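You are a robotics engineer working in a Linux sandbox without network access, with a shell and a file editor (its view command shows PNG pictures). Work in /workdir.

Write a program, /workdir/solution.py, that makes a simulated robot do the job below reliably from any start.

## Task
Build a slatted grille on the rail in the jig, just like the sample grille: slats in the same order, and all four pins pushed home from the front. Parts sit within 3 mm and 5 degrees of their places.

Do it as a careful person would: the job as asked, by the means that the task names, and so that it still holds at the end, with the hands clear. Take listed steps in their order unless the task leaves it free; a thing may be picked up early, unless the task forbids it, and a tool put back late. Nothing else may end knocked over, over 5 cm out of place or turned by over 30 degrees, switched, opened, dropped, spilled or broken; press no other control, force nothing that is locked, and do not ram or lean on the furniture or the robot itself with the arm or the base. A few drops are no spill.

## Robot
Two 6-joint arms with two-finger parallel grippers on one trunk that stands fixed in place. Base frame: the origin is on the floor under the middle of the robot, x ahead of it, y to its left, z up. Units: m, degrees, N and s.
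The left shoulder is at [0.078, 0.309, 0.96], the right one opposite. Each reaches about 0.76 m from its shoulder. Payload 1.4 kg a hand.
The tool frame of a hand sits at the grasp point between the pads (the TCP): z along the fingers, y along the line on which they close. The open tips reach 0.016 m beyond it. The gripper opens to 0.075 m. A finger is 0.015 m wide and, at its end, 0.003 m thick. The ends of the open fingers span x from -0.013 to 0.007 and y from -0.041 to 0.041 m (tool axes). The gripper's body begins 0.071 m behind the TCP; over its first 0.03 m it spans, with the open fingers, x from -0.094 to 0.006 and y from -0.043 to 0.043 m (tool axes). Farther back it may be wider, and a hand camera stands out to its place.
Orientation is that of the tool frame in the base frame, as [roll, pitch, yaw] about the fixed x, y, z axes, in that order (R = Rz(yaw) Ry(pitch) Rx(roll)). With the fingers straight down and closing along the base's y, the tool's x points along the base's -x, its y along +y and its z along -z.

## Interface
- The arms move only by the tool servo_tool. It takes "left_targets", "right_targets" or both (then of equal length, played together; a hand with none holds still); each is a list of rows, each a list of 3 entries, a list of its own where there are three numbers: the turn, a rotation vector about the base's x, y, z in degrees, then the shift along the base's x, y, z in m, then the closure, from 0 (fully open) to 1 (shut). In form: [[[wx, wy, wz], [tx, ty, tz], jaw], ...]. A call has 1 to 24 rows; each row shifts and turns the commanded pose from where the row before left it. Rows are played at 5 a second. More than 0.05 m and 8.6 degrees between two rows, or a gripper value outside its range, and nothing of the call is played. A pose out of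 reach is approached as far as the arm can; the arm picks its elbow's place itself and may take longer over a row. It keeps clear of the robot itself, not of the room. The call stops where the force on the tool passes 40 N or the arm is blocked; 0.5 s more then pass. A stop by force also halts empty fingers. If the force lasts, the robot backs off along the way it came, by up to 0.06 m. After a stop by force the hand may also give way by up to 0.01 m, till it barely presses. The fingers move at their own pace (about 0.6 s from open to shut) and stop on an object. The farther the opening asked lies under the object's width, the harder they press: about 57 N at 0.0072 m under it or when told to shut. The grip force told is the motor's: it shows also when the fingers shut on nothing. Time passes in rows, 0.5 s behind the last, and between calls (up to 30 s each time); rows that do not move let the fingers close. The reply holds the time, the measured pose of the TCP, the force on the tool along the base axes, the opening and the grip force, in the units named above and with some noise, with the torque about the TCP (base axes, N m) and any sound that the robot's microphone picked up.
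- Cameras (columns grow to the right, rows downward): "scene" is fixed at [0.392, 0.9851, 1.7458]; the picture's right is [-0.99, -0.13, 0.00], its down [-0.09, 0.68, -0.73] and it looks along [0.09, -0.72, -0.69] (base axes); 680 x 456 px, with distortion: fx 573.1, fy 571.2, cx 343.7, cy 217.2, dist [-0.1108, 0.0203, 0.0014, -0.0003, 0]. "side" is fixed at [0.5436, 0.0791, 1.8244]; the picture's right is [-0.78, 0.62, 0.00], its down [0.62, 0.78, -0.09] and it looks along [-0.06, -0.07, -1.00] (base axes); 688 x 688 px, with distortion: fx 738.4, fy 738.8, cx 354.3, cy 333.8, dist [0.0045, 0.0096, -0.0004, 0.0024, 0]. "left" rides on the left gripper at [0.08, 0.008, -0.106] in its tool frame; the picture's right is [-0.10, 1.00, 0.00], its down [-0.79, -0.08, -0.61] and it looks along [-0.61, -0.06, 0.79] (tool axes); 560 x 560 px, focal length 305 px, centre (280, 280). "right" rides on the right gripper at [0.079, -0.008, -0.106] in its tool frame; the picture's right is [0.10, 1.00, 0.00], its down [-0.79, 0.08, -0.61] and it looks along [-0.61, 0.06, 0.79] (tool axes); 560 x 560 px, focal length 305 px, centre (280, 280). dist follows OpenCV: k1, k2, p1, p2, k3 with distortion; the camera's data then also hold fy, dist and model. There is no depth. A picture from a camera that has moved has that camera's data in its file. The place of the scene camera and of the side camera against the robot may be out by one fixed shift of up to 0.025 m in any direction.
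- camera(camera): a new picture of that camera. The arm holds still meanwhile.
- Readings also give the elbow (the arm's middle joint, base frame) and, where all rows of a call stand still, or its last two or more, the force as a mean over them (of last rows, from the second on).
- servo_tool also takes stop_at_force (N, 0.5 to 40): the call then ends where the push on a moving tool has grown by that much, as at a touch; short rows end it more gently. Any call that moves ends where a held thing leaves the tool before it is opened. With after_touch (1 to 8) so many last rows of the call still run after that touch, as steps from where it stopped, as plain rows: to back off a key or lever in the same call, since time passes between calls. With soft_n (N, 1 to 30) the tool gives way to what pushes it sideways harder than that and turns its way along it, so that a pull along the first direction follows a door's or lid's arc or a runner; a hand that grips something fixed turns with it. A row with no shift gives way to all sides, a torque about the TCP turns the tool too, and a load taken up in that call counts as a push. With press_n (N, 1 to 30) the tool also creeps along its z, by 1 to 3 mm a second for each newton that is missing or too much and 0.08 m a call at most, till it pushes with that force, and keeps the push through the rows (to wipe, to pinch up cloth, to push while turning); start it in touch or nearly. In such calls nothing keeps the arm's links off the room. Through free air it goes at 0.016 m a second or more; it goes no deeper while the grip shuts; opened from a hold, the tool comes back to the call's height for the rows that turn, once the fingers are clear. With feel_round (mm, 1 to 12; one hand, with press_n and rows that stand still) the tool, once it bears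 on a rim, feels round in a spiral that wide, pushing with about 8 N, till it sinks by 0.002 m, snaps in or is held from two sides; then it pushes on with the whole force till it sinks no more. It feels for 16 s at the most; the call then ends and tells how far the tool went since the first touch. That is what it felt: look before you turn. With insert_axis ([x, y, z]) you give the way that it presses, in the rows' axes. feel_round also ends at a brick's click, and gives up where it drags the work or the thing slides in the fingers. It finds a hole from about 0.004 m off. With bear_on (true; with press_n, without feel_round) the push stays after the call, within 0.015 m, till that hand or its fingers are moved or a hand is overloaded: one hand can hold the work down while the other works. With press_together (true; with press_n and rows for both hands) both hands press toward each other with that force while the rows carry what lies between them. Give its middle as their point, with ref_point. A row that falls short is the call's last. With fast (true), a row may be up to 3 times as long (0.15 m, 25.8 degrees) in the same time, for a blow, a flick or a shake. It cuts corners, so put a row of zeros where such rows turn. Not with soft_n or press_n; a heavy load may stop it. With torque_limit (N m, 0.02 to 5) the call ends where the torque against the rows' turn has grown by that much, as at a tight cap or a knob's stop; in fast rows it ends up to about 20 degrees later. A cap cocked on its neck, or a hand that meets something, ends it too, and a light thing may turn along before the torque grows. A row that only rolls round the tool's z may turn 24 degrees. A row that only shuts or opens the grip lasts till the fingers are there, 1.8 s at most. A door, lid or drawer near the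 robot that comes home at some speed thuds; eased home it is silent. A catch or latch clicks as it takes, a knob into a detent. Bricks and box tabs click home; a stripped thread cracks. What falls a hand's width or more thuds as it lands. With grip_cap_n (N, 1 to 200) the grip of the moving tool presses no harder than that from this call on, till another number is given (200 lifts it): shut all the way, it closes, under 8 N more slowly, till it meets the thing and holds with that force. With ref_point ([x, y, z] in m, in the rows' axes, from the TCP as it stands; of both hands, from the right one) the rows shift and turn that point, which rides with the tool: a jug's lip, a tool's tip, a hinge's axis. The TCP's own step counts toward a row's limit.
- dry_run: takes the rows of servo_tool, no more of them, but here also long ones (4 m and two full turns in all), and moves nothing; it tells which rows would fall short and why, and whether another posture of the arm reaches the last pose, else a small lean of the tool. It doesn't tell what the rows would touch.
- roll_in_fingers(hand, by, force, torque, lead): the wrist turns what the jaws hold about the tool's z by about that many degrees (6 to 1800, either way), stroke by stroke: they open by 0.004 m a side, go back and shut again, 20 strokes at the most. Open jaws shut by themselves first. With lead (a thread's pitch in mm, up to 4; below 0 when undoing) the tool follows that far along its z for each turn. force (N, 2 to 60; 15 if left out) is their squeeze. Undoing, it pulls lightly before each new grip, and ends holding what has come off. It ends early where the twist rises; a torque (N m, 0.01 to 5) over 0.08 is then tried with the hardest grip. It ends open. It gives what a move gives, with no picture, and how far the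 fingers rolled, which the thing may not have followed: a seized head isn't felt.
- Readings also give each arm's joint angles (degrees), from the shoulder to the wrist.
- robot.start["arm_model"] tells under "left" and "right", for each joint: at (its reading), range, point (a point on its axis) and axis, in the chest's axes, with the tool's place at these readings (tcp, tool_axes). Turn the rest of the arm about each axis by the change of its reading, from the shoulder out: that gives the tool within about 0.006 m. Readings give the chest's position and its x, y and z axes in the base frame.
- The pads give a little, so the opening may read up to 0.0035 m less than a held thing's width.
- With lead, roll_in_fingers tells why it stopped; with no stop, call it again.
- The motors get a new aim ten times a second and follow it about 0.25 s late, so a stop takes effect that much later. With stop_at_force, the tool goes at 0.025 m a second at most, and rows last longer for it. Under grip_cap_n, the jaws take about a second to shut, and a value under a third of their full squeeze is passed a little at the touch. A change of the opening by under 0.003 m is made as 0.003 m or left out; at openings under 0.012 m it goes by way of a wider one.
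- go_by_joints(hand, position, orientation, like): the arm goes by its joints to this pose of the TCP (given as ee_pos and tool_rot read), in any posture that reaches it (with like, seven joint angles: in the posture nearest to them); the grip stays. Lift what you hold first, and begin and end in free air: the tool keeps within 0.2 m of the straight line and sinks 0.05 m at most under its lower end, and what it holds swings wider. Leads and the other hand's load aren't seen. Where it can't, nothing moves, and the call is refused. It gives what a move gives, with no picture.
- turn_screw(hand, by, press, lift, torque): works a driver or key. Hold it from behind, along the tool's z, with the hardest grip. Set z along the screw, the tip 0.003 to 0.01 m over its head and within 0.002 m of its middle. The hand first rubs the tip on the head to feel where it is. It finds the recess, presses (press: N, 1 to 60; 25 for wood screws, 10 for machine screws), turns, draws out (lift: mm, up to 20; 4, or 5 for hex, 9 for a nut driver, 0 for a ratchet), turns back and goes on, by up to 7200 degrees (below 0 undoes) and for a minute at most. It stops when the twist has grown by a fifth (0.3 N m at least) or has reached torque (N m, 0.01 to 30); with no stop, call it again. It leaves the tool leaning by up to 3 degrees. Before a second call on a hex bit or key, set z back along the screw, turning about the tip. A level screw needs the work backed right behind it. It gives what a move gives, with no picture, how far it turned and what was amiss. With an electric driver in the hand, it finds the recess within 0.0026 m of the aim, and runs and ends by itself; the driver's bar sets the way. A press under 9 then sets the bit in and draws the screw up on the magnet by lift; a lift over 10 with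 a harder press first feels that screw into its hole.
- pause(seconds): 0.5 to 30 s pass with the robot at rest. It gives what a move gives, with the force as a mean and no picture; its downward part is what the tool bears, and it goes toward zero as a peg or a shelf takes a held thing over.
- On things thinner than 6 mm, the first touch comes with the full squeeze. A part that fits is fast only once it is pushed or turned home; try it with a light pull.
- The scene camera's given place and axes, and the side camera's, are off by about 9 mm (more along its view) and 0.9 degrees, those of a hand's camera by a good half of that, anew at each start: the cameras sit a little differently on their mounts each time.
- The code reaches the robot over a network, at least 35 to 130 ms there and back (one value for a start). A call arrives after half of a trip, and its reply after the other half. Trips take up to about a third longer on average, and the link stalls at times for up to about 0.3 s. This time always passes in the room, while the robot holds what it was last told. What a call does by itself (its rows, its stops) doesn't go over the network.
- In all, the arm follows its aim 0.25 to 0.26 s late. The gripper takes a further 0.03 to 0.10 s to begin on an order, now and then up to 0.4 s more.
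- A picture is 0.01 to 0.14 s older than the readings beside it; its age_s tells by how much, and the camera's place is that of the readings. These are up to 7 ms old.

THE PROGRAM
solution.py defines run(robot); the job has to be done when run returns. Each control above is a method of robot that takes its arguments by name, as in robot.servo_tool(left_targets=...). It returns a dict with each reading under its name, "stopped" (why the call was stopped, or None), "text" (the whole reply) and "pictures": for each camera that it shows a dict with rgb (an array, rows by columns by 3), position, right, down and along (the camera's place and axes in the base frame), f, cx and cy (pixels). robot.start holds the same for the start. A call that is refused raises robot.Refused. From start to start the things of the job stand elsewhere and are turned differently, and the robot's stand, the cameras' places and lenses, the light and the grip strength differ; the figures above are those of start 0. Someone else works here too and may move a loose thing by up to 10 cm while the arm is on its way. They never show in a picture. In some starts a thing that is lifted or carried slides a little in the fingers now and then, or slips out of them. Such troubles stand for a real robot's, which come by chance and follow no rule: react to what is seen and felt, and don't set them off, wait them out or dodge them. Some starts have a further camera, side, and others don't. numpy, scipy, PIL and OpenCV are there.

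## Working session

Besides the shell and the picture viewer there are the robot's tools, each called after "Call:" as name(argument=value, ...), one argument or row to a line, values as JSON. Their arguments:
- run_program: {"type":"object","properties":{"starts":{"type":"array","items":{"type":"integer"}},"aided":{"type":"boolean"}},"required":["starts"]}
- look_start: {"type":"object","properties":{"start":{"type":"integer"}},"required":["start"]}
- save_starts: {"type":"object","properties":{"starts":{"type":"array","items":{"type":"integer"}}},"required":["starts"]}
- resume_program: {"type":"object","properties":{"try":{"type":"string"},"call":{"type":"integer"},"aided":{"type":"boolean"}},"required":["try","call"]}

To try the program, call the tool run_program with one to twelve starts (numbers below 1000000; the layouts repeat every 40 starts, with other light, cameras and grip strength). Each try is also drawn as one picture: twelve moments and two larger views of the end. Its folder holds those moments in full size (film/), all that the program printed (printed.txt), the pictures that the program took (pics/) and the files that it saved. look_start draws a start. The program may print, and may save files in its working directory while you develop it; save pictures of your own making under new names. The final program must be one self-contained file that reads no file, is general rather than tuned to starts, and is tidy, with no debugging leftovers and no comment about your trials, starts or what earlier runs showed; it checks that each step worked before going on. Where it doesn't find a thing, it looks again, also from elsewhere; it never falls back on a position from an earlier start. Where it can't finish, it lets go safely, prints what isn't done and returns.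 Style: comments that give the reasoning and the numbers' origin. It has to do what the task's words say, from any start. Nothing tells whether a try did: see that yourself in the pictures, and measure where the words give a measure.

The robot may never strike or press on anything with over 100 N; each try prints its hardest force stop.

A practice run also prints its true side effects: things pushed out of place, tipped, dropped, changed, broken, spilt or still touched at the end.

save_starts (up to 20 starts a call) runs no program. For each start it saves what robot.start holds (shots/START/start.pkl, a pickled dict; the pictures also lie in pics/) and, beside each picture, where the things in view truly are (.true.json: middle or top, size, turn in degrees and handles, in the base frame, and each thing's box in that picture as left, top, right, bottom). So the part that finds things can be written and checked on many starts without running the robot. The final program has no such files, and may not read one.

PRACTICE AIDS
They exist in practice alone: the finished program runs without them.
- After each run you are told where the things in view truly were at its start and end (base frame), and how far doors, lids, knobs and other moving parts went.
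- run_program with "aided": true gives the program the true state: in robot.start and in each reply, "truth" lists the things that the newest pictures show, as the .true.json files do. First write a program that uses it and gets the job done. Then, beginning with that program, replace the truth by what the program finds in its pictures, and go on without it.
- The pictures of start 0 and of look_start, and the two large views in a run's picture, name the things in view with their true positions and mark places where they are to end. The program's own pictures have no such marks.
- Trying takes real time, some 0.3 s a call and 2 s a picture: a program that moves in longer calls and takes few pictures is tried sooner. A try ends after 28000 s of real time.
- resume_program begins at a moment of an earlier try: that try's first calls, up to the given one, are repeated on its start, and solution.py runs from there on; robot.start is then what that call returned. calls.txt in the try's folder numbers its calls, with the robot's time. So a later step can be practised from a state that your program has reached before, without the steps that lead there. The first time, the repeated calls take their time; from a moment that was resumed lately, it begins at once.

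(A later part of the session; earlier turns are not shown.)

Call:
run_program(
  starts=[126,129,381,4,13,33],
  aided=true,
)

```text
start 126: the program did not end by itself; ended at 551 s after 228 calls; force stops 0; side effects: none; picture: runs/051_start126/film.png
truly, at the start (base frame, m): grille stile middle [0.361, 0.119, 0.749], turned -7.0 degrees; grille stile middle [0.441, 0.059, 0.749], turned 10.0 degrees; white slat middle [0.355, -0.2, 0.754], turned -90.0 degrees; beech slat middle [0.355, 0.34, 0.758], turned -90.0 degrees; walnut slat middle [0.507, -0.2, 0.754], turned -90.0 degrees; beech slat middle [0.393, 0.34, 0.758], turned -90.0 degrees; white slat middle [0.393, -0.2, 0.754], turned -90.0 degrees; beech slat middle [0.431, 0.34, 0.758], turned -90.0 degrees; white slat middle [0.431, -0.2, 0.754], turned -90.0 degrees; beech slat middle [0.469, 0.34, 0.758], turned -90.0 degrees; walnut slat middle [0.545, -0.2, 0.754], turned -90.0 degrees; beech slat middle [0.507, 0.34, 0.758], turned -90.0 degrees; white slat middle [0.469, -0.2, 0.754], turned -90.0 degrees; top grille rail middle [0.68, -0.064, 0.756], turned -99.0 degrees; walnut pin middle [0.62, 0.408, 0.757], turned -90.0 degrees; walnut pin middle [0.62, 0.363, 0.757], turned -90.0 degrees
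truly, at the end (base frame, m): grille stile middle [0.361, 0.119, 0.749], turned -7.0 degrees; grille stile middle [0.43, 0.118, 0.749], turned 11.0 degrees; white slat middle [0.355, -0.2, 0.754], turned -90.0 degrees; beech slat middle [0.355, 0.34, 0.758], turned -90.0 degrees; walnut slat middle [0.507, -0.2, 0.754], turned -90.0 degrees; beech slat middle [0.393, 0.34, 0.758], turned -90.0 degrees; white slat middle [0.393, -0.2, 0.754], turned -90.0 degrees; beech slat middle [0.431, 0.34, 0.758], turned -90.0 degrees; white slat middle [0.431, -0.2, 0.754], turned -90.0 degrees; beech slat middle [0.469, 0.34, 0.758], turned -90.0 degrees; walnut slat middle [0.545, -0.2, 0.754], turned -90.0 degrees; beech slat middle [0.507, 0.34, 0.758], turned -90.0 degrees; white slat middle [0.469, -0.2, 0.754], turned -90.0 degrees; top grille rail middle [0.68, -0.064, 0.756], turned -99.0 degrees; walnut pin middle [0.523, -0.01, 0.785], turned 73.0 degrees; walnut pin middle [0.62, 0.363, 0.757], turned -90.0 degrees
ok

start 129: the program ran to its end; ended at 1246 s after 515 calls; force stops 0; side effects: none; picture: runs/051_start129/film.png
truly, at the start (base frame, m): grille stile middle [0.356, 0.007, 0.749], turned 6.0 degrees; grille stile middle [0.437, 0.066, 0.749], turned 15.0 degrees; white slat middle [0.355, -0.25, 0.754], turned -90.0 degrees; beech slat middle [0.355, 0.29, 0.758], turned -90.0 degrees; walnut slat middle [0.507, -0.25, 0.754], turned -90.0 degrees; beech slat middle [0.393, 0.29, 0.758], turned -90.0 degrees; white slat middle [0.393, -0.25, 0.754], turned -90.0 degrees; beech slat middle [0.431, 0.29, 0.758], turned -90.0 degrees; white slat middle [0.431, -0.25, 0.754], turned -90.0 degrees; beech slat middle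 [0.469, 0.29, 0.758], turned -90.0 degrees; walnut slat middle [0.545, -0.25, 0.754], turned -90.0 degrees; beech slat middle [0.507, 0.29, 0.758], turned -90.0 degrees; white slat middle [0.469, -0.25, 0.754], turned -90.0 degrees; top grille rail middle [0.682, -0.178, 0.756], turned 68.0 degrees; walnut pin middle [0.62, 0.358, 0.757], turned -90.0 degrees; walnut pin middle [0.62, 0.313, 0.757], turned -90.0 degrees
truly, at the end (base frame, m): grille stile middle [0.356, 0.007, 0.749], turned 6.0 degrees; grille stile middle [0.435, 0.066, 0.749], turned 16.0 degrees; white slat middle [0.355, -0.25, 0.754], turned -90.0 degrees; beech slat middle [0.355, 0.29, 0.758], turned -90.0 degrees; walnut slat middle [0.507, -0.25, 0.754], turned -90.0 degrees; beech slat middle [0.393, 0.29, 0.758], turned -90.0 degrees; white slat middle [0.393, -0.25, 0.754], turned -90.0 degrees; beech slat middle [0.431, 0.29, 0.758], turned -90.0 degrees; white slat middle [0.431, -0.25, 0.754], turned -90.0 degrees; beech slat middle [0.469, 0.29, 0.758], turned -90.0 degrees; walnut slat middle [0.545, -0.25, 0.754], turned -90.0 degrees; beech slat middle [0.507, 0.29, 0.758], turned -90.0 degrees; white slat middle [0.469, -0.25, 0.754], turned -90.0 degrees; top grille rail middle [0.682, -0.178, 0.756], turned 68.0 degrees; walnut pin middle [0.394, 0.117, 0.747], turned 151.0 degrees; walnut pin middle [0.62, 0.313, 0.757], turned -90.0 degrees
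ok ok ok ok ok ok

start 381: the program ran to its end; ended at 2798 s after 1093 calls; force stops 0; side effects: none; picture: runs/051_start381/film.png
truly, at the start (base frame, m): grille stile middle [0.255, 0.003, 0.749], turned -5.0 degrees; grille stile middle [0.315, -0.091, 0.749], turned 4.0 degrees; white slat middle [0.255, -0.3, 0.754], turned -90.0 degrees; beech slat middle [0.255, 0.24, 0.758], turned -90.0 degrees; walnut slat middle [0.407, -0.3, 0.754], turned -90.0 degrees; beech slat middle [0.293, 0.24, 0.758], turned -90.0 degrees; white slat middle [0.293, -0.3, 0.754], turned -90.0 degrees; beech slat middle [0.331, 0.24, 0.758], turned -90.0 degrees; white slat middle [0.331, -0.3, 0.754], turned -90.0 degrees; beech slat middle [0.369, 0.24, 0.758], turned -90.0 degrees; walnut slat middle [0.445, -0.3, 0.754], turned -90.0 degrees; beech slat middle [0.407, 0.24, 0.758], turned -90.0 degrees; white slat middle [0.369, -0.3, 0.754], turned -90.0 degrees; top grille rail middle [0.621, -0.291, 0.756], turned -63.0 degrees; walnut pin middle [0.52, 0.307, 0.757], turned -90.0 degrees; walnut pin middle [0.52, 0.262, 0.757], turned -90.0 degrees
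truly, at the end (base frame, m): grille stile middle [0.255, 0.003, 0.749], turned -5.0 degrees; grille stile middle [0.315, -0.091, 0.749], turned 4.0 degrees; white slat middle [0.255, -0.3, 0.754], turned -90.0 degrees; beech slat middle [0.255, 0.24, 0.758], turned -90.0 degrees; walnut slat middle [0.407, -0.3, 0.754], turned -90.0 degrees; beech slat middle [0.293, 0.24, 0.758], turned -90.0 degrees; white slat middle [0.293, -0.3, 0.754], turned -90.0 degrees; beech slat middle [0.331, 0.24, 0.758], turned -90.0 degrees; white slat middle [0.331, -0.3, 0.754], turned -90.0 degrees; beech slat middle [0.369, 0.24, 0.758], turned -90.0 degrees; walnut slat middle [0.445, -0.3, 0.754], turned -90.0 degrees; beech slat middle [0.407, 0.24, 0.758], turned -90.0 degrees; white slat middle [0.369, -0.3, 0.754], turned -90.0 degrees; top grille rail middle [0.621, -0.291, 0.756], turned -63.0 degrees; walnut pin middle [0.52, 0.307, 0.757], turned -90.0 degrees; walnut pin middle [0.423, 0.057, 0.786], turned 73.0 degrees
T pin not found

start 4: the program ran to its end; ended at 5720 s after 2224 calls; force stops 0; side effects: none; picture: runs/051_start4/film.png
truly, at the start (base frame, m): grille stile middle [0.257, -0.018, 0.749], turned -12.0 degrees; grille stile middle [0.353, -0.043, 0.749], turned 16.0 degrees; white slat middle [0.255, -0.25, 0.754], turned -90.0 degrees; beech slat middle [0.255, 0.29, 0.758], turned -90.0 degrees; walnut slat middle [0.407, -0.25, 0.754], turned -90.0 degrees; beech slat middle [0.293, 0.29, 0.758], turned -90.0 degrees; white slat middle [0.293, -0.25, 0.754], turned -90.0 degrees; beech slat middle [0.331, 0.29, 0.758], turned -90.0 degrees; white slat middle [0.331, -0.25, 0.754], turned -90.0 degrees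; beech slat middle [0.369, 0.29, 0.758], turned -90.0 degrees; walnut slat middle [0.445, -0.25, 0.754], turned -90.0 degrees; beech slat middle [0.407, 0.29, 0.758], turned -90.0 degrees; white slat middle [0.369, -0.25, 0.754], turned -90.0 degrees; top grille rail middle [0.551, -0.23, 0.756], turned -81.0 degrees; walnut pin middle [0.52, 0.358, 0.757], turned -90.0 degrees; walnut pin middle [0.52, 0.313, 0.757], turned -90.0 degrees
truly, at the end (base frame, m): grille stile middle [0.257, -0.018, 0.749], turned -12.0 degrees; grille stile middle [0.355, -0.042, 0.749], turned 16.0 degrees; white slat middle [0.255, -0.25, 0.754], turned -90.0 degrees; beech slat middle [0.255, 0.29, 0.758], turned -90.0 degrees; walnut slat middle [0.407, -0.25, 0.754], turned -90.0 degrees; beech slat middle [0.293, 0.29, 0.758], turned -90.0 degrees; white slat middle [0.293, -0.25, 0.754], turned -90.0 degrees; beech slat middle [0.331, 0.29, 0.758], turned -90.0 degrees; white slat middle [0.331, -0.25, 0.754], turned -90.0 degrees; beech slat middle [0.369, 0.29, 0.758], turned -90.0 degrees; walnut slat middle [0.445, -0.25, 0.754], turned -90.0 degrees; beech slat middle [0.407, 0.29, 0.758], turned -90.0 degrees; white slat middle [0.369, -0.25, 0.754], turned -90.0 degrees; top grille rail middle [0.551, -0.23, 0.756], turned -81.0 degrees; walnut pin middle [0.391, 0.049, 0.745], turned 156.0 degrees; walnut pin middle [0.419, 0.13, 0.785], turned -138.0 degrees
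ok ok ok ok ok T pin not found

start 13: the program ran to its end; ended at 3137 s after 1039 calls; force stops 0; side effects: none; picture: runs/051_start13/film.png
truly, at the start (base frame, m): grille stile middle [0.399, 0.115, 0.749], turned -1.0 degrees; grille stile middle [0.484, 0.092, 0.749], turned -2.0 degrees; white slat middle [0.405, -0.2, 0.754], turned -90.0 degrees; beech slat middle [0.405, 0.34, 0.758], turned -90.0 degrees; walnut slat middle [0.557, -0.2, 0.754], turned -90.0 degrees; beech slat middle [0.443, 0.34, 0.758], turned -90.0 degrees; white slat middle [0.443, -0.2, 0.754], turned -90.0 degrees; beech slat middle [0.481, 0.34, 0.758], turned -90.0 degrees; white slat middle [0.481, -0.2, 0.754], turned -90.0 degrees; beech slat middle [0.519, 0.34, 0.758], turned -90.0 degrees; walnut slat middle [0.595, -0.2, 0.754], turned -90.0 degrees; beech slat middle [0.557, 0.34, 0.758], turned -90.0 degrees; white slat middle [0.519, -0.2, 0.754], turned -90.0 degrees; top grille rail middle [0.687, -0.199, 0.756], turned 96.0 degrees; walnut pin middle [0.67, 0.408, 0.757], turned -90.0 degrees; walnut pin middle [0.67, 0.363, 0.757], turned -90.0 degrees
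truly, at the end (base frame, m): grille stile middle [0.399, 0.115, 0.749], turned -1.0 degrees; grille stile middle [0.484, 0.092, 0.749], turned -2.0 degrees; white slat middle [0.405, -0.2, 0.754], turned -90.0 degrees; beech slat middle [0.405, 0.34, 0.758], turned -90.0 degrees; walnut slat middle [0.557, -0.2, 0.754], turned -90.0 degrees; beech slat middle [0.443, 0.34, 0.758], turned -90.0 degrees; white slat middle [0.443, -0.2, 0.754], turned -90.0 degrees; beech slat middle [0.481, 0.34, 0.758], turned -90.0 degrees; white slat middle [0.481, -0.2, 0.754], turned -90.0 degrees; beech slat middle [0.519, 0.34, 0.758], turned -90.0 degrees; walnut slat middle [0.595, -0.2, 0.754], turned -90.0 degrees; beech slat middle [0.557, 0.34, 0.758], turned -90.0 degrees; white slat middle [0.519, -0.2, 0.754], turned -90.0 degrees; top grille rail middle [0.687, -0.199, 0.756], turned 96.0 degrees; walnut pin middle [0.67, 0.408, 0.757], turned -90.0 degrees; walnut pin middle [0.67, 0.363, 0.757], turned -90.0 degrees
ok ok T the right hand met something

start 33: the program ran to its end; ended at 3577 s after 1157 calls; force stops 0; side effects: none; picture: runs/051_start33/film.png
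truly, at the start (base frame, m): grille stile middle [0.315, 0.123, 0.749], turned 2.0 degrees; grille stile middle [0.41, 0.13, 0.749], turned 3.0 degrees; white slat middle [0.305, -0.2, 0.754], turned -90.0 degrees; beech slat middle [0.305, 0.34, 0.758], turned -90.0 degrees; walnut slat middle [0.457, -0.2, 0.754], turned -90.0 degrees; beech slat middle [0.343, 0.34, 0.758], turned -90.0 degrees; white slat middle [0.343, -0.2, 0.754], turned -90.0 degrees; beech slat middle [0.381, 0.34, 0.758], turned -90.0 degrees; white slat middle [0.381, -0.2, 0.754], turned -90.0 degrees; beech slat middle [0.419, 0.34, 0.758], turned -90.0 degrees; walnut slat middle [0.495, -0.2, 0.754], turned -90.0 degrees; beech slat middle [0.457, 0.34, 0.758], turned -90.0 degrees; white slat middle [0.419, -0.2, 0.754], turned -90.0 degrees; top grille rail middle [0.641, -0.163, 0.756], turned 118.0 degrees; walnut pin middle [0.57, 0.407, 0.757], turned -90.0 degrees; walnut pin middle [0.57, 0.362, 0.757], turned -90.0 degrees
truly, at the end (base frame, m): grille stile middle [0.315, 0.123, 0.749], turned 2.0 degrees; grille stile middle [0.41, 0.13, 0.749], turned 3.0 degrees; white slat middle [0.305, -0.2, 0.754], turned -90.0 degrees; beech slat middle [0.305, 0.34, 0.758], turned -90.0 degrees; walnut slat middle [0.457, -0.2, 0.754], turned -90.0 degrees; beech slat middle [0.343, 0.34, 0.758], turned -90.0 degrees; white slat middle [0.343, -0.2, 0.754], turned -90.0 degrees; beech slat middle [0.381, 0.34, 0.758], turned -90.0 degrees; white slat middle [0.381, -0.2, 0.754], turned -90.0 degrees; beech slat middle [0.419, 0.34, 0.758], turned -90.0 degrees; walnut slat middle [0.495, -0.2, 0.754], turned -90.0 degrees; beech slat middle [0.457, 0.34, 0.758], turned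 -90.0 degrees; white slat middle [0.419, -0.2, 0.754], turned -90.0 degrees; top grille rail middle [0.641, -0.163, 0.756], turned 118.0 degrees; walnut pin middle [0.57, 0.407, 0.757], turned -90.0 degrees; walnut pin middle [0.57, 0.362, 0.757], turned -90.0 degrees
ok T pin not found
```

```bash
cd /workdir; ls runs/051_start126; tail -5 runs/051_start126/out.txt | cut -c1-200; tail -5 runs/051_start126/printed.txt | cut -c1-300; tail -3 runs/051_start126/calls.txt | cut -c1-200; for s in 126 129 381 4 13 33; do echo == $s; grep -E "LIES|NIP|DROPPED|RECOV|TROUBLE|PICK pin|Error|real " runs/051_start$s/out.txt | cut -c1-150 | uniq -f1 | head -22; done
```

```text
calls.txt
cp202.pkl
cp36.pkl
cp46.pkl
cp77.pkl
film
film.png
o0001.jpg
o0002.jpg
o0005.jpg
o0007.jpg
o0009.jpg
o0011.jpg
o0013.jpg
o0015.jpg
o0017.jpg
o0019.jpg
o0022.jpg
o0024.jpg
o0026.jpg
o0028.jpg
o0030.jpg
o0032.jpg
o0034.jpg
o0036.jpg
o0038.jpg
o0042.jpg
o0048.jpg
o0050.jpg
o0052.jpg
o0054.jpg
o0056.jpg
o0061.jpg
o0067.jpg
o0073.jpg
o0079.jpg
o0081.jpg
o0083.jpg
o0085.jpg
o0087.jpg
o0089.jpg
o0091.jpg
o0093.jpg
o0095.jpg
o0097.jpg
o0099.jpg
o0101.jpg
o0103.jpg
o0105.jpg
o0107.jpg
o0110.jpg
o0112.jpg
o0114.jpg
o0116.jpg
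o0118.jpg
o0120.jpg
o0122.jpg
o0124.jpg
o0126.jpg
o0128.jpg
o0130.jpg
o0132.jpg
o0134.jpg
o0136.jpg
o0138.jpg
o0140.jpg
o0142.jpg
o0144.jpg
o0146.jpg
o0148.jpg
o0150.jpg
o0152.jpg
o0154.jpg
o0156.jpg
o0158.jpg
o0160.jpg
o0162.jpg
o0164.jpg
o0166.jpg
o0168.jpg
o0170.jpg
o0172.jpg
o0174.jpg
o0176.jpg
o0178.jpg
o0180.jpg
o0182.jpg
o0184.jpg
o0186.jpg
o0188.jpg
o0190.jpg
o0192.jpg
o0194.jpg
o0196.jpg
o0198.jpg
o0200.jpg
o0202.jpg
o0204.jpg
o0207.jpg
o0209.jpg
o0212.jpg
o0214.jpg
o0217.jpg
o0220.jpg
o0222.jpg
o0224.jpg
o0226.jpg
out.txt
pics
printed.txt
solution.py
[226]  pic l cam [-0.3 -1.5 -0.5  0.1 -0.2  0.1] F:0.94 F:0.99 ji:1.00 sagr:0.90 pibl:0.55 tora:1.00
[226]   opt pin [ 0.62  0.83  0.4  -1.26] [0.503 0.264 0.749]
[226] view left cost 2.0
[227]  mv l 10 t=551 err [ 0.9 -1.5  1.8] J [-21 -38  18 -43   8 -31] F [0.9, -1.0, 1.3] w 5.1 0.1  
[228]  pic l cam [-1.1 -1.7 -0.4  0.2 -0.   0.2] F:0.91 F:0.90 ji:0.95 ra:0.91 ra:0.91 st:0.98 st:1.00 tora:0.97 besl:0.99 besl:0.99 whsl:0.96 whsl:0.96 whsl:0.97 wasl:0.98 wasl:0.97
ok 
226 546.5 s camera
227 551.1 s servo_tool
228 551.1 s camera
== 126
[36] PICK pin left 6.9 [  -1.3   -5.    16.2 -122.3  -93.8  -38.6] [ -3. -18.  36.  63.  35. 105.]
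[46] DROPPED [-53.  89.  70.]
[54] LIES [[-0.003, 0.001, -1.0], [-0.05, 0.088, 0.009]] [([0.495, 0.158, 0.753], 179), ([0.62, 0.363, 0.757], 0)]
[54] PICK pin left 2.6 [  4.1  -4.1 -21.  -15.7 -37.9 -43.1] [-23. -55. 104.   3.  16. -18.]
[73] RECOVERED
[77] DROPPED [-33. -83.  69.]
[202] TROUBLE pin not found persist>add>see_home
== 129
[36] PICK pin left 0.8 [ -4.5  -0.   17.   -0.  150.   -0. ] [ -3. -34.  57.  36.   2.  -6.]
[73] DROPPED [-49.  65. 140.]
[77] LIES [[-0.868, 0.459, 0.189], [-0.061, 0.083, 0.006]] [([0.62, 0.358, 0.757], 0), ([0.62, 0.313, 0.757], 0)]
[77] PICK pin right 7.9 [-10.    2.2  12.8  14.4 109.3 -10.1] [ 52. -26.  46.  50.  -6. -93.]
[113] RECOVERED
[118] DROPPED [-45.  82.  75.]
[122] LIES [[0.981, 0.014, 0.192], [-0.09, 0.123, 0.006]] [([0.62, 0.358, 0.757], 0), ([0.62, 0.313, 0.757], 0)]
[122] NIP left [[-0.9, -0.01, -0.44], [-0.01, 1.0, 0.0], [0.44, 0.01, -0.9]] 28
[129] TROUBLE no room to put down the pin fetch>take_up>turn_round>put_down
[162] RECOVERED
[166] DROPPED [-53.  67.  69.]
[170] LIES [[0.005, 0.003, -1.0], [-0.066, 0.067, 0.008]] [([0.62, 0.358, 0.757], 0), ([0.62, 0.313, 0.757], 0)]
[170] PICK pin left 1.7 [  0.   -0.  -20.1  -0.    0.   90. ] [-32. -32.  53.  68.   0.  66.]
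[191] RECOVERED
[195] DROPPED [-48. -89.  69.]
[322] TROUBLE pin not found persist>add>see_home
[375] LIES [[0.62, -0.761, 0.189], [-0.054, -0.044, 0.006]] [([0.62, 0.358, 0.757], 0), ([0.62, 0.313, 0.757], 0)]
[375] TROUBLE no way to pick up the pin fetch>take_up>turn_round>best_way
[375] PICK pin left 0.6 [ -3.8   0.   17.    0.  155.    0. ] [  4. -35.  59.  34.   4.   4.]
[413] RECOVERED
[418] DROPPED [-38. -89. 117.]
[456] LIES [[-0.675, 0.712, 0.195], [-0.128, -0.048, 0.006]] [([0.42, -0.031, 0.745], 78), ([0.62, 0.313, 0.757], 0)]
== 381
[56] PICK pin left 6.3 [  -1.2   -4.3   16.5 -125.6  -96.4  -33.7] [-21. -34.  67.  59.  32.  81.]
[66] DROPPED [-30.  89.  81.]
[191] TROUBLE pin not found persist>add>see_home
[1093] real 2852 cpu 883 MB 717 began 20:00
== 4
[43] PICK pin left 5.5 [  -1.    -3.7   16.6 -128.8  -98.8  -28.6] [ -8. -41.  79.  46.  28.  94.]
[54] DROPPED [-32.  89.  69.]
[62] LIES [[-0.405, -0.893, 0.198], [-0.023, 0.155, 0.006]] [([0.423, 0.179, 0.745], 78), ([0.52, 0.313, 0.757], 0)]
[62] NIP left [[-0.62, -0.76, 0.2], [-0.78, 0.63, -0.0], [-0.12, -0.15, -0.98]] 39
[67] TROUBLE no room to put down the pin fetch>take_up>turn_round>put_down
[68] TROUBLE no way to pass the pin to the other hand add>step>fetch>pass_on
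[69] TROUBLE no room to put down the pin persist>back_out>put_down
[70] TROUBLE no way to pass the pin to the other hand add>step>fetch>pass_on
[71] TROUBLE no room to put down the pin persist>back_out>put_down
[72] TROUBLE no way to pass the pin to the other hand add>step>fetch>pass_on
[92] LIES [[0.837, 0.511, 0.194], [-0.05, 0.03, 0.006]] [([0.391, 0.049, 0.745], 78), ([0.52, 0.313, 0.757], 0)]
[92] TROUBLE no way to pick up the pin fetch>take_up>turn_round>best_way
[92] PICK pin left 4.8 [  -1.2   -4.3   16.5 -125.6  -96.4  -33.7] [-15. -39.  76.  49.  31.  86.]
[101] RECOVERED
[107] DROPPED [-32.  89.  69.]
[165] LIES [[0.856, 0.477, 0.199], [-0.05, 0.03, 0.006]] [([0.391, 0.049, 0.745], 78), ([0.42, 0.107, 0.785], 78)]
[233] TROUBLE pin not found persist>add>see_home
[295] LIES [[0.845, 0.499, 0.195], [-0.048, 0.029, 0.006]] [([0.391, 0.049, 0.745], 78), ([0.42, 0.107, 0.785], 78)]
[364] TROUBLE pin not found persist>add>see_home
[427] LIES [[0.843, 0.503, 0.191], [-0.049, 0.026, 0.006]] [([0.391, 0.049, 0.745], 78), ([0.42, 0.107, 0.785], 78)]
[496] TROUBLE pin not found persist>add>see_home
[586] LIES [[0.832, 0.52, 0.19], [-0.051, 0.031, 0.006]] [([0.391, 0.049, 0.745], 78), ([0.42, 0.107, 0.785], 78)]
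== 13
[36] PICK pin left 4.0 [ -5.8  -0.   16.5   0.  140.    0. ] [ -2. -29.  52.  27.  -0.  -5.]
[71] DROPPED [-49.  89.  69.]
[80] LIES [[-0.975, 0.101, 0.2], [-0.057, 0.08, 0.006]] [([0.67, 0.408, 0.757], 0), ([0.67, 0.363, 0.757], 0)]
[80] PICK pin left 5.3 [ -6.4   0.   15.4 166.3  -0.   68.9] [-18. -46.  87.  16.   5. -14.]
[87] RECOVERED
[92] DROPPED [-38. -89. 132.]
[101] LIES [[-0.981, 0.015, 0.195], [-0.066, -0.087, 0.006]] [([0.67, 0.408, 0.757], 0), ([0.67, 0.363, 0.757], 0)]
[101] PICK pin left 5.5 [ -6.9   0.   14.8 163.1  -0.   76.1] [-36. -28.  48.  46.  14. -36.]
[108] RECOVERED
[112] DROPPED [-34.  89.  69.]
[240] TROUBLE pin not found persist>add>see_home
[1025] LIES [[0.0, 0.002, -1.0], [0.009, -0.408, 0.009]] [([0.67, 0.408, 0.757], 0), ([0.67, 0.363, 0.757], 0)]
[1025] PICK pin right 2.4 [   2.7    1.5  -21.1   26.1    7.  -148. ] [  7. -23.  40.  66. -19. -98.]
[1032] TROUBLE the right hand met something fetch>take_up>pick>settle
[1032] PICK pin right 2.4 [   2.7    1.5  -21.1   26.1    7.  -148. ] [  7. -22.  38.  69. -18. -98.]
[1039] TROUBLE the right hand met something fetch>take_up>pick>settle
[1039] real 3104 cpu 800 MB 710 began 20:00
== 33
[70] PICK pin left 5.0 [ -1.3   5.   16.2 122.3 -93.8  38.6] [ 12. -27.  53.  60. -34. -94.]
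[81] DROPPED [-52.  89.  69.]
[85] LIES [[-0.0, 0.003, -1.0], [-0.053, 0.089, 0.009]] [([0.57, 0.407, 0.757], 0), ([0.57, 0.362, 0.757], 0)]
[85] PICK pin right 3.1 [  -1.5   -5.6  -21.   -36.5  -28.  -100.2] [ 56. -31.  54.  29. -23.  33.]
[103] RECOVERED
[107] DROPPED [-32.  89. 149.]
[237] TROUBLE pin not found persist>add>see_home
[1157] real 3504 cpu 948 MB 724 began 20:00
```

```bash
cd /workdir; ls -l --time-style=full-iso runs/051_start126/{out.txt,film.png,printed.txt,cp36.pkl,o0226.jpg,calls.txt} runs/051_start129/{out.txt,film.png} | cut -c30-; free -m; cat /sys/fs/cgroup/memory.max /sys/fs/cgroup/memory.events 2>/dev/null; nproc; df -h /workdir /tmp | cat; du -sh runs; sed -n 1,200p dev/lib.py
```

```text
669 1970-01-01 00:00:00.000000000 +0000 runs/051_start126/calls.txt
646 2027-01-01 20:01:34.966157308 +0000 runs/051_start126/cp36.pkl
502 1970-01-01 00:00:00.000000000 +0000 runs/051_start126/film.png
747 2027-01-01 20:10:04.167394668 +0000 runs/051_start126/o0226.jpg
227 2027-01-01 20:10:18.084610697 +0000 runs/051_start126/out.txt
  3 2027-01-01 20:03:02.148594764 +0000 runs/051_start126/printed.txt
748 1970-01-01 00:00:00.000000000 +0000 runs/051_start129/film.png
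310 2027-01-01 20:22:44.812637989 +0000 runs/051_start129/out.txt
               total        used        free      shared  buff/cache   available
Mem:            3984         393        3101          13         751        3591
Swap:              0           0           0
2
Filesystem      Size  Used Avail Use% Mounted on
/dev/vda        252G   12G   70G  15% /
/dev/vda        252G   12G   70G  15% /
11G	runs
import glob,types,numpy as np,cv2,pickle,os,sys
def source(): return ''.join(open(f).read() for f in sorted(glob.glob('/workdir/src/*.py')))+open('/workdir/dev/dbg.py').read()
_p=f'/tmp/sol_dev.py'; open(_p,'w').write(source())
S=types.ModuleType('S'); sys.modules['S']=S; exec(compile(source(),_p,'exec'),S.__dict__)
def tile(ims,cols,out='/workdir/dev/a.png'):
    ims=list(ims)
    while len(ims)%cols: ims.append(np.zeros_like(ims[0]))
    cv2.imwrite(out,np.vstack([np.hstack(ims[i:i+cols]) for i in range(0,len(ims),cols)]))
class Done(Exception): pass
class Replay:
    "hands out a run's pictures in order, whatever is asked"
    Refused=RuntimeError
    def __init__(s,run):
        s.dir='/workdir/runs/'+run; s.start,s.rec=pickle.load(open(s.dir+'/rec.pkl','rb')); s.i=0
        F=sorted((f for f in glob.glob(s.dir+'/pics/*.png') if '/000_' not in f),key=lambda f:int(os.path.basename(f).split('_')[0])); s.files=dict(zip([r[0] for r in s.rec if r[1]=='camera'][::-1],F[::-1]))
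        d='/tmp/rp/'+run; os.makedirs(d,exist_ok=True); os.chdir(d); S._LOG[0]=None
    def shots(s,c,first=0,last=10**9):
        for n,name,k,r in s.rec:
            if not first<n<=last: continue
            S.CALLS[0]=n
            if name=='camera':
                cam=k['camera']; s.now={'pictures':{cam:dict(r['pictures'][cam],rgb=cv2.imread(s.files[n])[:,:,::-1])}}
                yield c.shoot(c.arms[cam=='right'])
            else: c.take(r)
    def camera(s,camera): return s.now
def wire(shot,scene,sc=3,col=(0,255,0)):
    im=cv2.resize(np.ascontiguousarray(np.asarray(shot.raw,np.uint8)[:,:,::-1]),None,fx=sc,fy=sc,interpolation=cv2.INTER_CUBIC)
    im=(255*(im/255.)**.7).astype(np.uint8)
    for sh,T in scene:
        for so in sh.solids:
            p=S.at(T,so.probes); p=p[p[:,2]>.02]
            for u in shot.project(p): cv2.circle(im,tuple(int(k) for k in np.clip(((u+.5)*sc-.5)*16,-1e6,1e6)),20,col,-1,cv2.LINE_AA,4)
    return im
def crop(im,u,h):
    im=np.pad(im,((h,h),(h,h),(0,0))); x,y=np.clip(np.int_(u),0,im.shape[0]-2*h); return im[y:y+2*h,x:x+2*h][::-1,::-1]
class Again(Replay):
    "hands out all of a run's replies in order"
    def next(s):
        if s.i>=len(s.rec): raise Done
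        n,name,k,r=s.rec[s.i]; s.i+=1; S.CALLS[0]=n
        if name=='camera': cam=k['camera']; return {'pictures':{cam:dict(r['pictures'][cam],rgb=cv2.imread(s.files[n])[:,:,::-1])}}
        return r
    def camera(s,**k): return s.next()
    def servo_tool(s,**k): return s.next()
def at_cp(run,n):
    class B: Refused=RuntimeError
    os.chdir('/tmp'); return S.resume(S.Job,B(),run,n)
```

```bash
cd /workdir; sed -n 1,135p src/70_cell.py; grep -n "def view" -A62 src/70_cell.py
```

```text
# ----------------------------------------------------------------------------
# The robot at its bench: moving and looking
# ----------------------------------------------------------------------------

class Trouble(Exception):
    """A step didn't work as it should have."""


class Stuck(Trouble):
    """A trouble that trying again won't mend."""


class Cell:
    """The two arms and what they know of the things on the bench."""

    ROWS = 24                # a call's limit
    ROW = (0.04, 8 * DEG)    # a little under a row's limits
    SHAKE = np.array([1, 1, -1, 1, -1, 1])  # the joints' shares in a shake
    AJAR = 6 * MM            # nearly shut, the fingers hide least
    EMPTY = 2.5 * MM         # a slat, the thinnest part, reads about 5 mm
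    WARY = 0.3               # the pace after a trouble, when things may not be where they seem
    ROOM = 7 * DEG           # kept from the joints' ends, for corrections

    def __init__(self, robot):
        self.robot, self.belief = robot, Belief()
        self.random = np.random.default_rng(0)
        self.arms = [Arm(name, robot.start, self.belief) for name in ("left", "right")]
        self.fixtures = [Body(kind, self.belief) for kind in (JIG, SAMPLE, RACK, RACK, BLOCK)]
        self.jig, self.sample, *self.racks, self.block = self.fixtures
        slats = [SLATS[material] for material, count in SLAT_COUNT.items() for _ in range(count)]
        self.parts = [Body(kind, self.belief) for kind in [STILE, STILE, RAIL] + slats + [PIN] * 4]
        # The trunk's plate and mast, with 20 mm of the distance that the robot itself keeps from them.
        self.trunk = Shape().bulk((-300, 150), 520, (0, 900), ROBOT).bulk((-200, -20), 70, (900, 1800), ROBOT).done()
        # Until the bench is surveyed, all that may stand on it.
        self.unknown = Shape().bulk((420, 1200), 900, (0, 1050), ANY).bulk((0, 420), 900, (0, 950), ANY).done()
        self.front, self.pace = 0.0, 1.0

    def other(self, arm):
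        return self.arms[arm is self.arms[0]]

    def bodies(self):
        return [body for body in self.fixtures + self.parts if body.known]

    def ghosts(self):
        """Till a lost stile is found, it may be standing in its mortise."""
        return [(part.shape, self.jig.place() @ part.home) for part in self.parts
                if part.kind is STILE and part.home is not None and not part.known]

    def space(self, arm, alone=False, without=()):
        """What the arm must not touch; alone leaves out the other arm and what that holds."""
        other = self.other(arm)
        scene = [(body.shape, body.place()) for body in self.bodies()
                 if body is not arm.held and body not in without and not (alone and body is other.held)]
        scene += [(self.trunk, np.eye(4)), (self.unknown, np.eye(4)), *self.ghosts()]
        return Space(scene + ([] if alone else other.shapes(other.q, other.width)))

    # --- moving

    def lose(self, part):
        for arm in self.arms:
            if arm.held is part:
                arm.held = None
        part.put(part.place(), doubt(0, 0)).known = part.built = False
        raise Trouble(f"the {part.kind.name} is not where it was")

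    def play(self, arm, postures):
        """Plays one row for each posture. Tells whether all were played without a stop."""
        commands = [arm.command]
        for q in np.clip(postures, arm.low + DEG, arm.high - DEG):
            twist = twist_between(commands[-1], arm.as_read(q)).reshape(2, 3)
            count = int((np.linalg.norm(twist, axis=1) / self.ROW).max() / 1.05) + 1
            commands += list(between(commands[-1], arm.as_read(q), np.arange(1, count + 1) / count))
        rows = [[(rotvec(b[:3, :3] @ a[:3, :3].T) / DEG).tolist(), (b - a)[:3, 3].tolist(),
                 1 - float(arm.opening / FULL_OPENING)] for a, b in zip(commands, commands[1:])]
        for first in range(0, len(rows), self.ROWS):
            reply = self.robot.servo_tool(**{arm.name + "_targets": rows[first:first + self.ROWS]})
            arm.command = commands[min(first + self.ROWS, len(rows))]
            for each in self.arms:
                each.take(reply)
            log_move(reply, arm, len(rows[first:first + self.ROWS]))  #DBG
            if reply["stopped"] or "out of reach" in reply["text"]:
                arm.command = arm.read_pose(reply)  # later rows start from where the arm got to
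                arm.droop = arm.lean = np.zeros(6)
            for each in self.arms:
                if each.held and each.width < self.EMPTY:
                    self.lose(each.held)
            if reply["stopped"]:
                return False
        return True

    def paced(self, arm, path):
        """Postures along a path, from the commanded one on, each a row's length from the last."""
        path = [arm.angles(arm.command), *path]
        fine = np.vstack([np.linspace(a, b, int(stride(a, b) / (5 * MM)) + 2) for a, b in zip(path, path[1:])])
        tools = [arm.as_read(q) for q in fine]
        steps = np.array([twist_between(a, b) for a, b in zip(tools, tools[1:])]).reshape(-1, 2, 3)
        rows = np.r_[0, np.cumsum((np.linalg.norm(steps, axis=2) / self.ROW).max(1))] / self.pace
        # Shorter rows at both ends, so that the arm starts and stops gently.
        speeds = np.r_[0.5, np.ones(max(0, math.ceil(rows[-1] - 1.25))), 0.5, 0.25]
        marks = np.cumsum(speeds) / speeds.sum() * rows[-1]
        return list(np.transpose([np.interp(marks, rows, angles) for angles in fine.T]))

    def travel(self, arm, goal, ask=True):
        """Takes the arm to a posture, round all that is known; the other arm may be asked to make way."""
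        ask = ask and not self.other(arm).held
        for attempt in range(1 + ask):
            space = self.space(arm)
            free = arm.clearance(space, goal, 3 * MM) > min(
                2 * MM, arm.clearance(self.space(arm, alone=True), goal, 3 * MM) - MM)
            path = Route(arm, space, arm.q, goal, self.front, self.random).find() if free else None
            if path:
                arm.droop = arm.lean = np.zeros(6)
                played, read = self.play(arm, self.paced(arm, path[1:])), arm.as_read(arm.q)
                if not played or apart(read, arm.command) > 0.025:
                    arm.command, self.pace = read, self.WARY
                    raise Trouble(f"the {arm.name} arm was stopped on its way")
                # Rows are relative, so small shortfalls add up; an empty hand at rest shows by how much.
                arm.command = between(arm.command, read, [0 if arm.held else 0.3])[0]
                self.pace = min(1.0, self.pace + 0.07)
                return
            if attempt < ask:
                self.park(self.other(arm))
        checkpoint(self, ("noway", arm.name, goal.round(4).tolist()))  #DBG
        raise Trouble(f"no free way for the {arm.name} arm")

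    def park(self, arm):
        if stride(arm.q, arm.parked) > 0.03:
            self.travel(arm, arm.parked, ask=False)

    def make_way(self, arm, postures):
        """Parks the other arm if it is near any of these postures."""
        other = self.other(arm)
        space = Space(other.shapes(other.q, other.width))
276:    def viewpoints(self, arm, points, distance, toward, leeway):
277-        """Postures from which the camera has the points in its picture, with their costs: for
278-        straying from the distance and from the direction toward the camera, and for the way there."""
279-        count = 30000
280-        turns = Rotation.random(count, self.random).as_rotvec()
281-        # The half of the picture that the fingers leave free, in focal lengths.
282-        aim = unit(np.c_[self.random.uniform((-0.55, -0.65), (0.55, 0.0), (count, 2)), np.ones(count)])
283-        far = self.random.uniform(0, 1, count) ** 2
284-        cameras = poses(points.mean(0), turns)
285-        sight = np.einsum("hij,hj->hi", cameras[:, :3, :3], aim)
286-        cameras[:, :3, 3] -= sight * (distance * (1 + far))[:, None]
287-        cost = (np.arccos(np.clip(-sight @ unit(toward), -1, 1)) / (leeway * DEG)) ** 2 + 4 * far
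288-        cameras, cost = cameras[cost < 12], cost[cost < 12]
289-        q = arm.solve(cameras @ inv(arm.lens()))
290-        seen = carried(np.linalg.inv(cameras), points)
291-        good = (arm.room(q) > 1.5 * self.ROOM) & np.all(np.abs(seen[..., :2]) < 0.85 * seen[..., 2:], (1, 2))
292-        return zip((cost + 1.5 * stride(q, arm.q))[good], itertools.repeat(arm), q[good])
293-
294:    def view(self, points, distance, toward=Z, leeway=30, arms=None, of=(), busy=()):
295-        """Brings a free hand's camera to where it has a clear view of the points, which belong
296-        to the bodies named in of. It keeps clear of the other arm's busy postures, and sees past the
297-        first two of them. Gives the camera's arm."""
298-        points = np.reshape(points, (-1, 3))
299-        arms = arms or [arm for arm in self.arms if not arm.held]
300-        options = [option for arm in arms for option in self.viewpoints(arm, points, distance, toward, leeway)]
301-        spaces = {arm: self.space(arm) for arm in arms}
302-        taken = Space([shape for q in busy for shape in self.other(arms[0]).shapes(q, FULL_OPENING)])
303-        scene = [(body.shape, body.place()) for body in self.bodies() if body not in of]
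304-        best = (np.inf, None, None)
305-        for cost, arm, q in sorted(options, key=lambda option: option[0]):
306-            if cost < best[0] and arm.clearance(spaces[arm], q, Route.MARGIN) >= Route.MARGIN \
307-                    and taken.clearance(arm.shapes(q, self.AJAR), 0.04, bench=0) >= 0.04:
308-                other, back = self.other(arm), inv(arm.place(q) @ arm.lens())
309-                shapes = scene + arm.shapes(q, self.AJAR)[:3] + [
310-                    shape for posture in (other.q, *busy[1:2]) for shape in other.shapes(posture, other.width)]
311-                seen = at(back, points)
312-                depth = cast(Pinhole(), [(shape, back @ T) for shape, T in shapes], Pinhole().project(seen))[0]
313-                hidden = np.mean(depth < seen[:, 2] - 5 * MM)
314-                best = min(best, (cost + 12 * hidden, arm, q), key=lambda option: option[0])
315-        _, arm, q = best
316-        if arm is None:
317-            raise Trouble("no place to look from")
318-        log("view", arm.name, "cost", round(best[0], 1))  #DBG
319-        arm.opening = self.AJAR
320-        self.travel(arm, q)
321-        return arm
```

```bash
cd /workdir; sed -i 's/else: c.take(r)/else: [a.take(r) for a in c.arms]/' dev/lib.py; ./py dev/mem.py 2>&1 | cut -c1-200;  grep -E "opt pin|view" runs/051_start381/out.txt | sed -n 18,40p | cut -c1-100
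```

```text
base 85
cp 126
learn cur 17 peak 26 rss 148 0.7
learn cur 35 peak 47 rss 179 0.8
learn cur 53 peak 66 rss 199 0.8
learn cur 71 peak 98 rss 218 1.1
learn cur 89 peak 100 rss 235 0.7
learn cur 107 peak 130 rss 255 1.2
__init__ cur 108 peak 118 rss 255 0.1
on_bench cur 109 peak 125 rss 262 2.7
accept cur 109 peak 109 rss 262 0.4
276
[28]   opt pin [ 0.89  0.95  0.87 -0.48] [0.517 0.262 0.761]
[28]   opt pin [ 0.88  0.94  0.87 -0.48] [0.517 0.262 0.761]
[28]   opt pin [ 0.87  0.95  0.86 -0.44] [0.517 0.307 0.761]
[28]   opt pin [ 0.87  0.95  0.86 -0.44] [0.517 0.307 0.761]
[28] view left cost 3.0
[30] view right cost 1.9
[32] view left cost 3.1
[34] view left cost 2.5
[36] view left cost 2.8
[38] view right cost 2.6
[40] view left cost 2.3
[42] view right cost 3.4
[44] view right cost 3.3
[46] view right cost 3.1
[48] view left cost 3.5
[50] view left cost 2.6
[52] view right cost 3.4
[54] view right cost 3.9
[66] view left cost 2.3
[68] view left cost 3.7
[70] view left cost 2.8
[72] view left cost 2.0
[74] view left cost 2.2
```

View /workdir/dev/a.png

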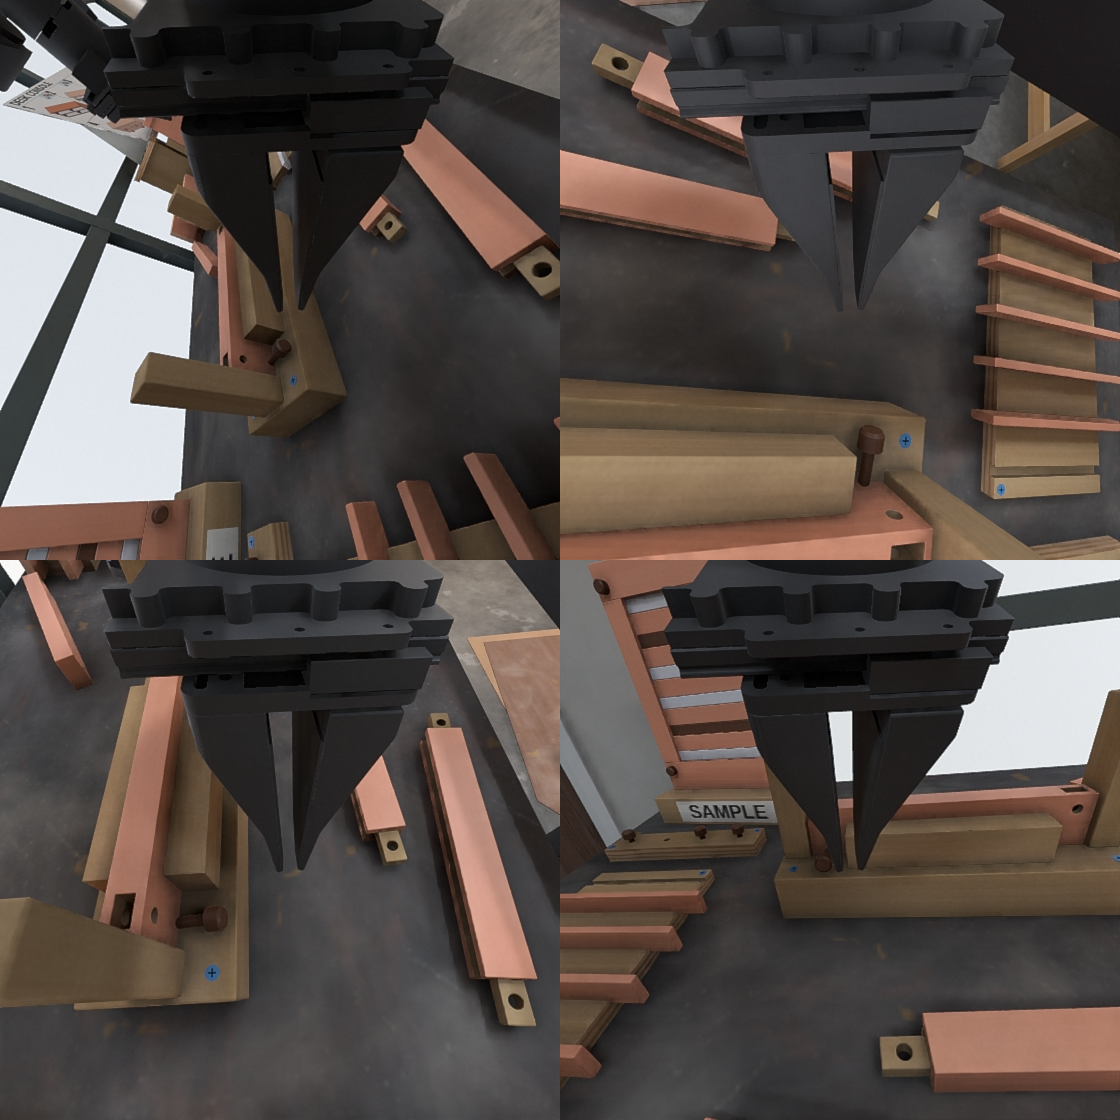

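```bash
cd /workdir; grep -n "^class Shot" -B42 -A62 src/40_vision.py; sed -n 150,200p src/55_find.py; sed -n 185,200p src/75_survey.py
```

```text
    def best(self, shape, tries, gap):
        score = (self.outlined(shape, tries, gap) + self.outlined(shape, tries, gap / 2.5)) / 2
        return score.max(), tries[score.argmax()]

    def climb(self, shape, T, step, turn):
        moves = np.array(list(itertools.product((0, -1, 1), repeat=3)))
        for scale in (0.5, 0.5, 0.5, 0.25, 0.25, 0.12):
            tries = poses(T[:3, 3] + moves * (1, 1, 0) * step * scale, moves * Z * turn * scale)
            score, T = self.best(shape, tries @ pose(rotation=T[:3, :3]), step)
        return score, T


def colour_at(shot, points):
    """The median log colour over the last axis of the points, of those that aren't hidden;
    NaN where all are."""
    seen = at(inv(shot.place()), points).reshape(-1, 3)
    pixels = shot.project(seen)
    clear = shot.holds(pixels) & (cast(shot, shot.scenery, pixels)[0] > seen[:, 2] - 4 * MM)
    u, v = np.clip(np.rint(pixels), 0, shot.size - 1).astype(int).T
    colours = np.ma.array(np.log(shot.rgb[v, u] + 4), mask=np.repeat(~clear, 3)).reshape(np.shape(points))
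    return np.ma.median(colours, -2).filled(np.nan)


def read_slats(shot, T):
    """The sample's slats from the bottom up, and the least contrast that this order rests on
    (0 or less: no order fits). Against the stiles beside them, white slats are bluer and walnut
    ones darker; the order is the one that puts those slats where that is most so."""
    heights = np.arange(2 * SHOULDER - 1) + RAIL_TOP + 0.5
    slats, stiles = (colour_at(shot, at(T, [[np.array([x, y, z]) * MM for y in across] for z in heights]))
                     for x, across in ((-3, range(-55, 56, 10)), (-9, (-91, -83, 83, 91))))
    change = slats - stiles
    if np.isnan(change).any():
        return None, 0
    signs = {WHITE: change[:, 2] - change[:, 0], WALNUT: -change[:, 1], BEECH: 0 * heights}
    totals = {material: np.r_[0, np.cumsum(sign)] for material, sign in signs.items()}

    def bands(order):
        tops = np.cumsum([SLAT_WIDTH[material] for material in order])
        return zip(order, np.r_[0, tops], tops)

    orders = ([WHITE if i in white else WALNUT if i in dark else BEECH for i in range(11)]
              for white in itertools.combinations(range(11), SLAT_COUNT[WHITE])
              for dark in itertools.combinations(set(range(11)) - set(white), SLAT_COUNT[WALNUT]))
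    order = max(orders, key=lambda order: sum(totals[m][b] - totals[m][a] for m, a, b in bands(order)))
    contrasts = []
    for material in (WHITE, WALNUT):
        means = np.array([signs[material][a + 3:b - 3].mean() for _, a, b in bands(order)])
        contrasts.append(means[np.equal(order, material)].min() - means[np.not_equal(order, material)].max())
    return order, min(contrasts)
            if score > enough - .15: log("  opt", kind.name, np.round([score, agreement, weakest, shade], 2), T[:3, 3].round(3))  #DBG
        for score, kind, T, play, parent in sorted(fitted, key=lambda entry: -entry[0]):
            if score > enough and self.missing(kind) and self.vacant(kind, T, parent):
                log("part", kind.name, round(score, 2), T[:3, 3].round(3))  #DBG
                self.missing(kind)[0].put(T, play, parent)
```

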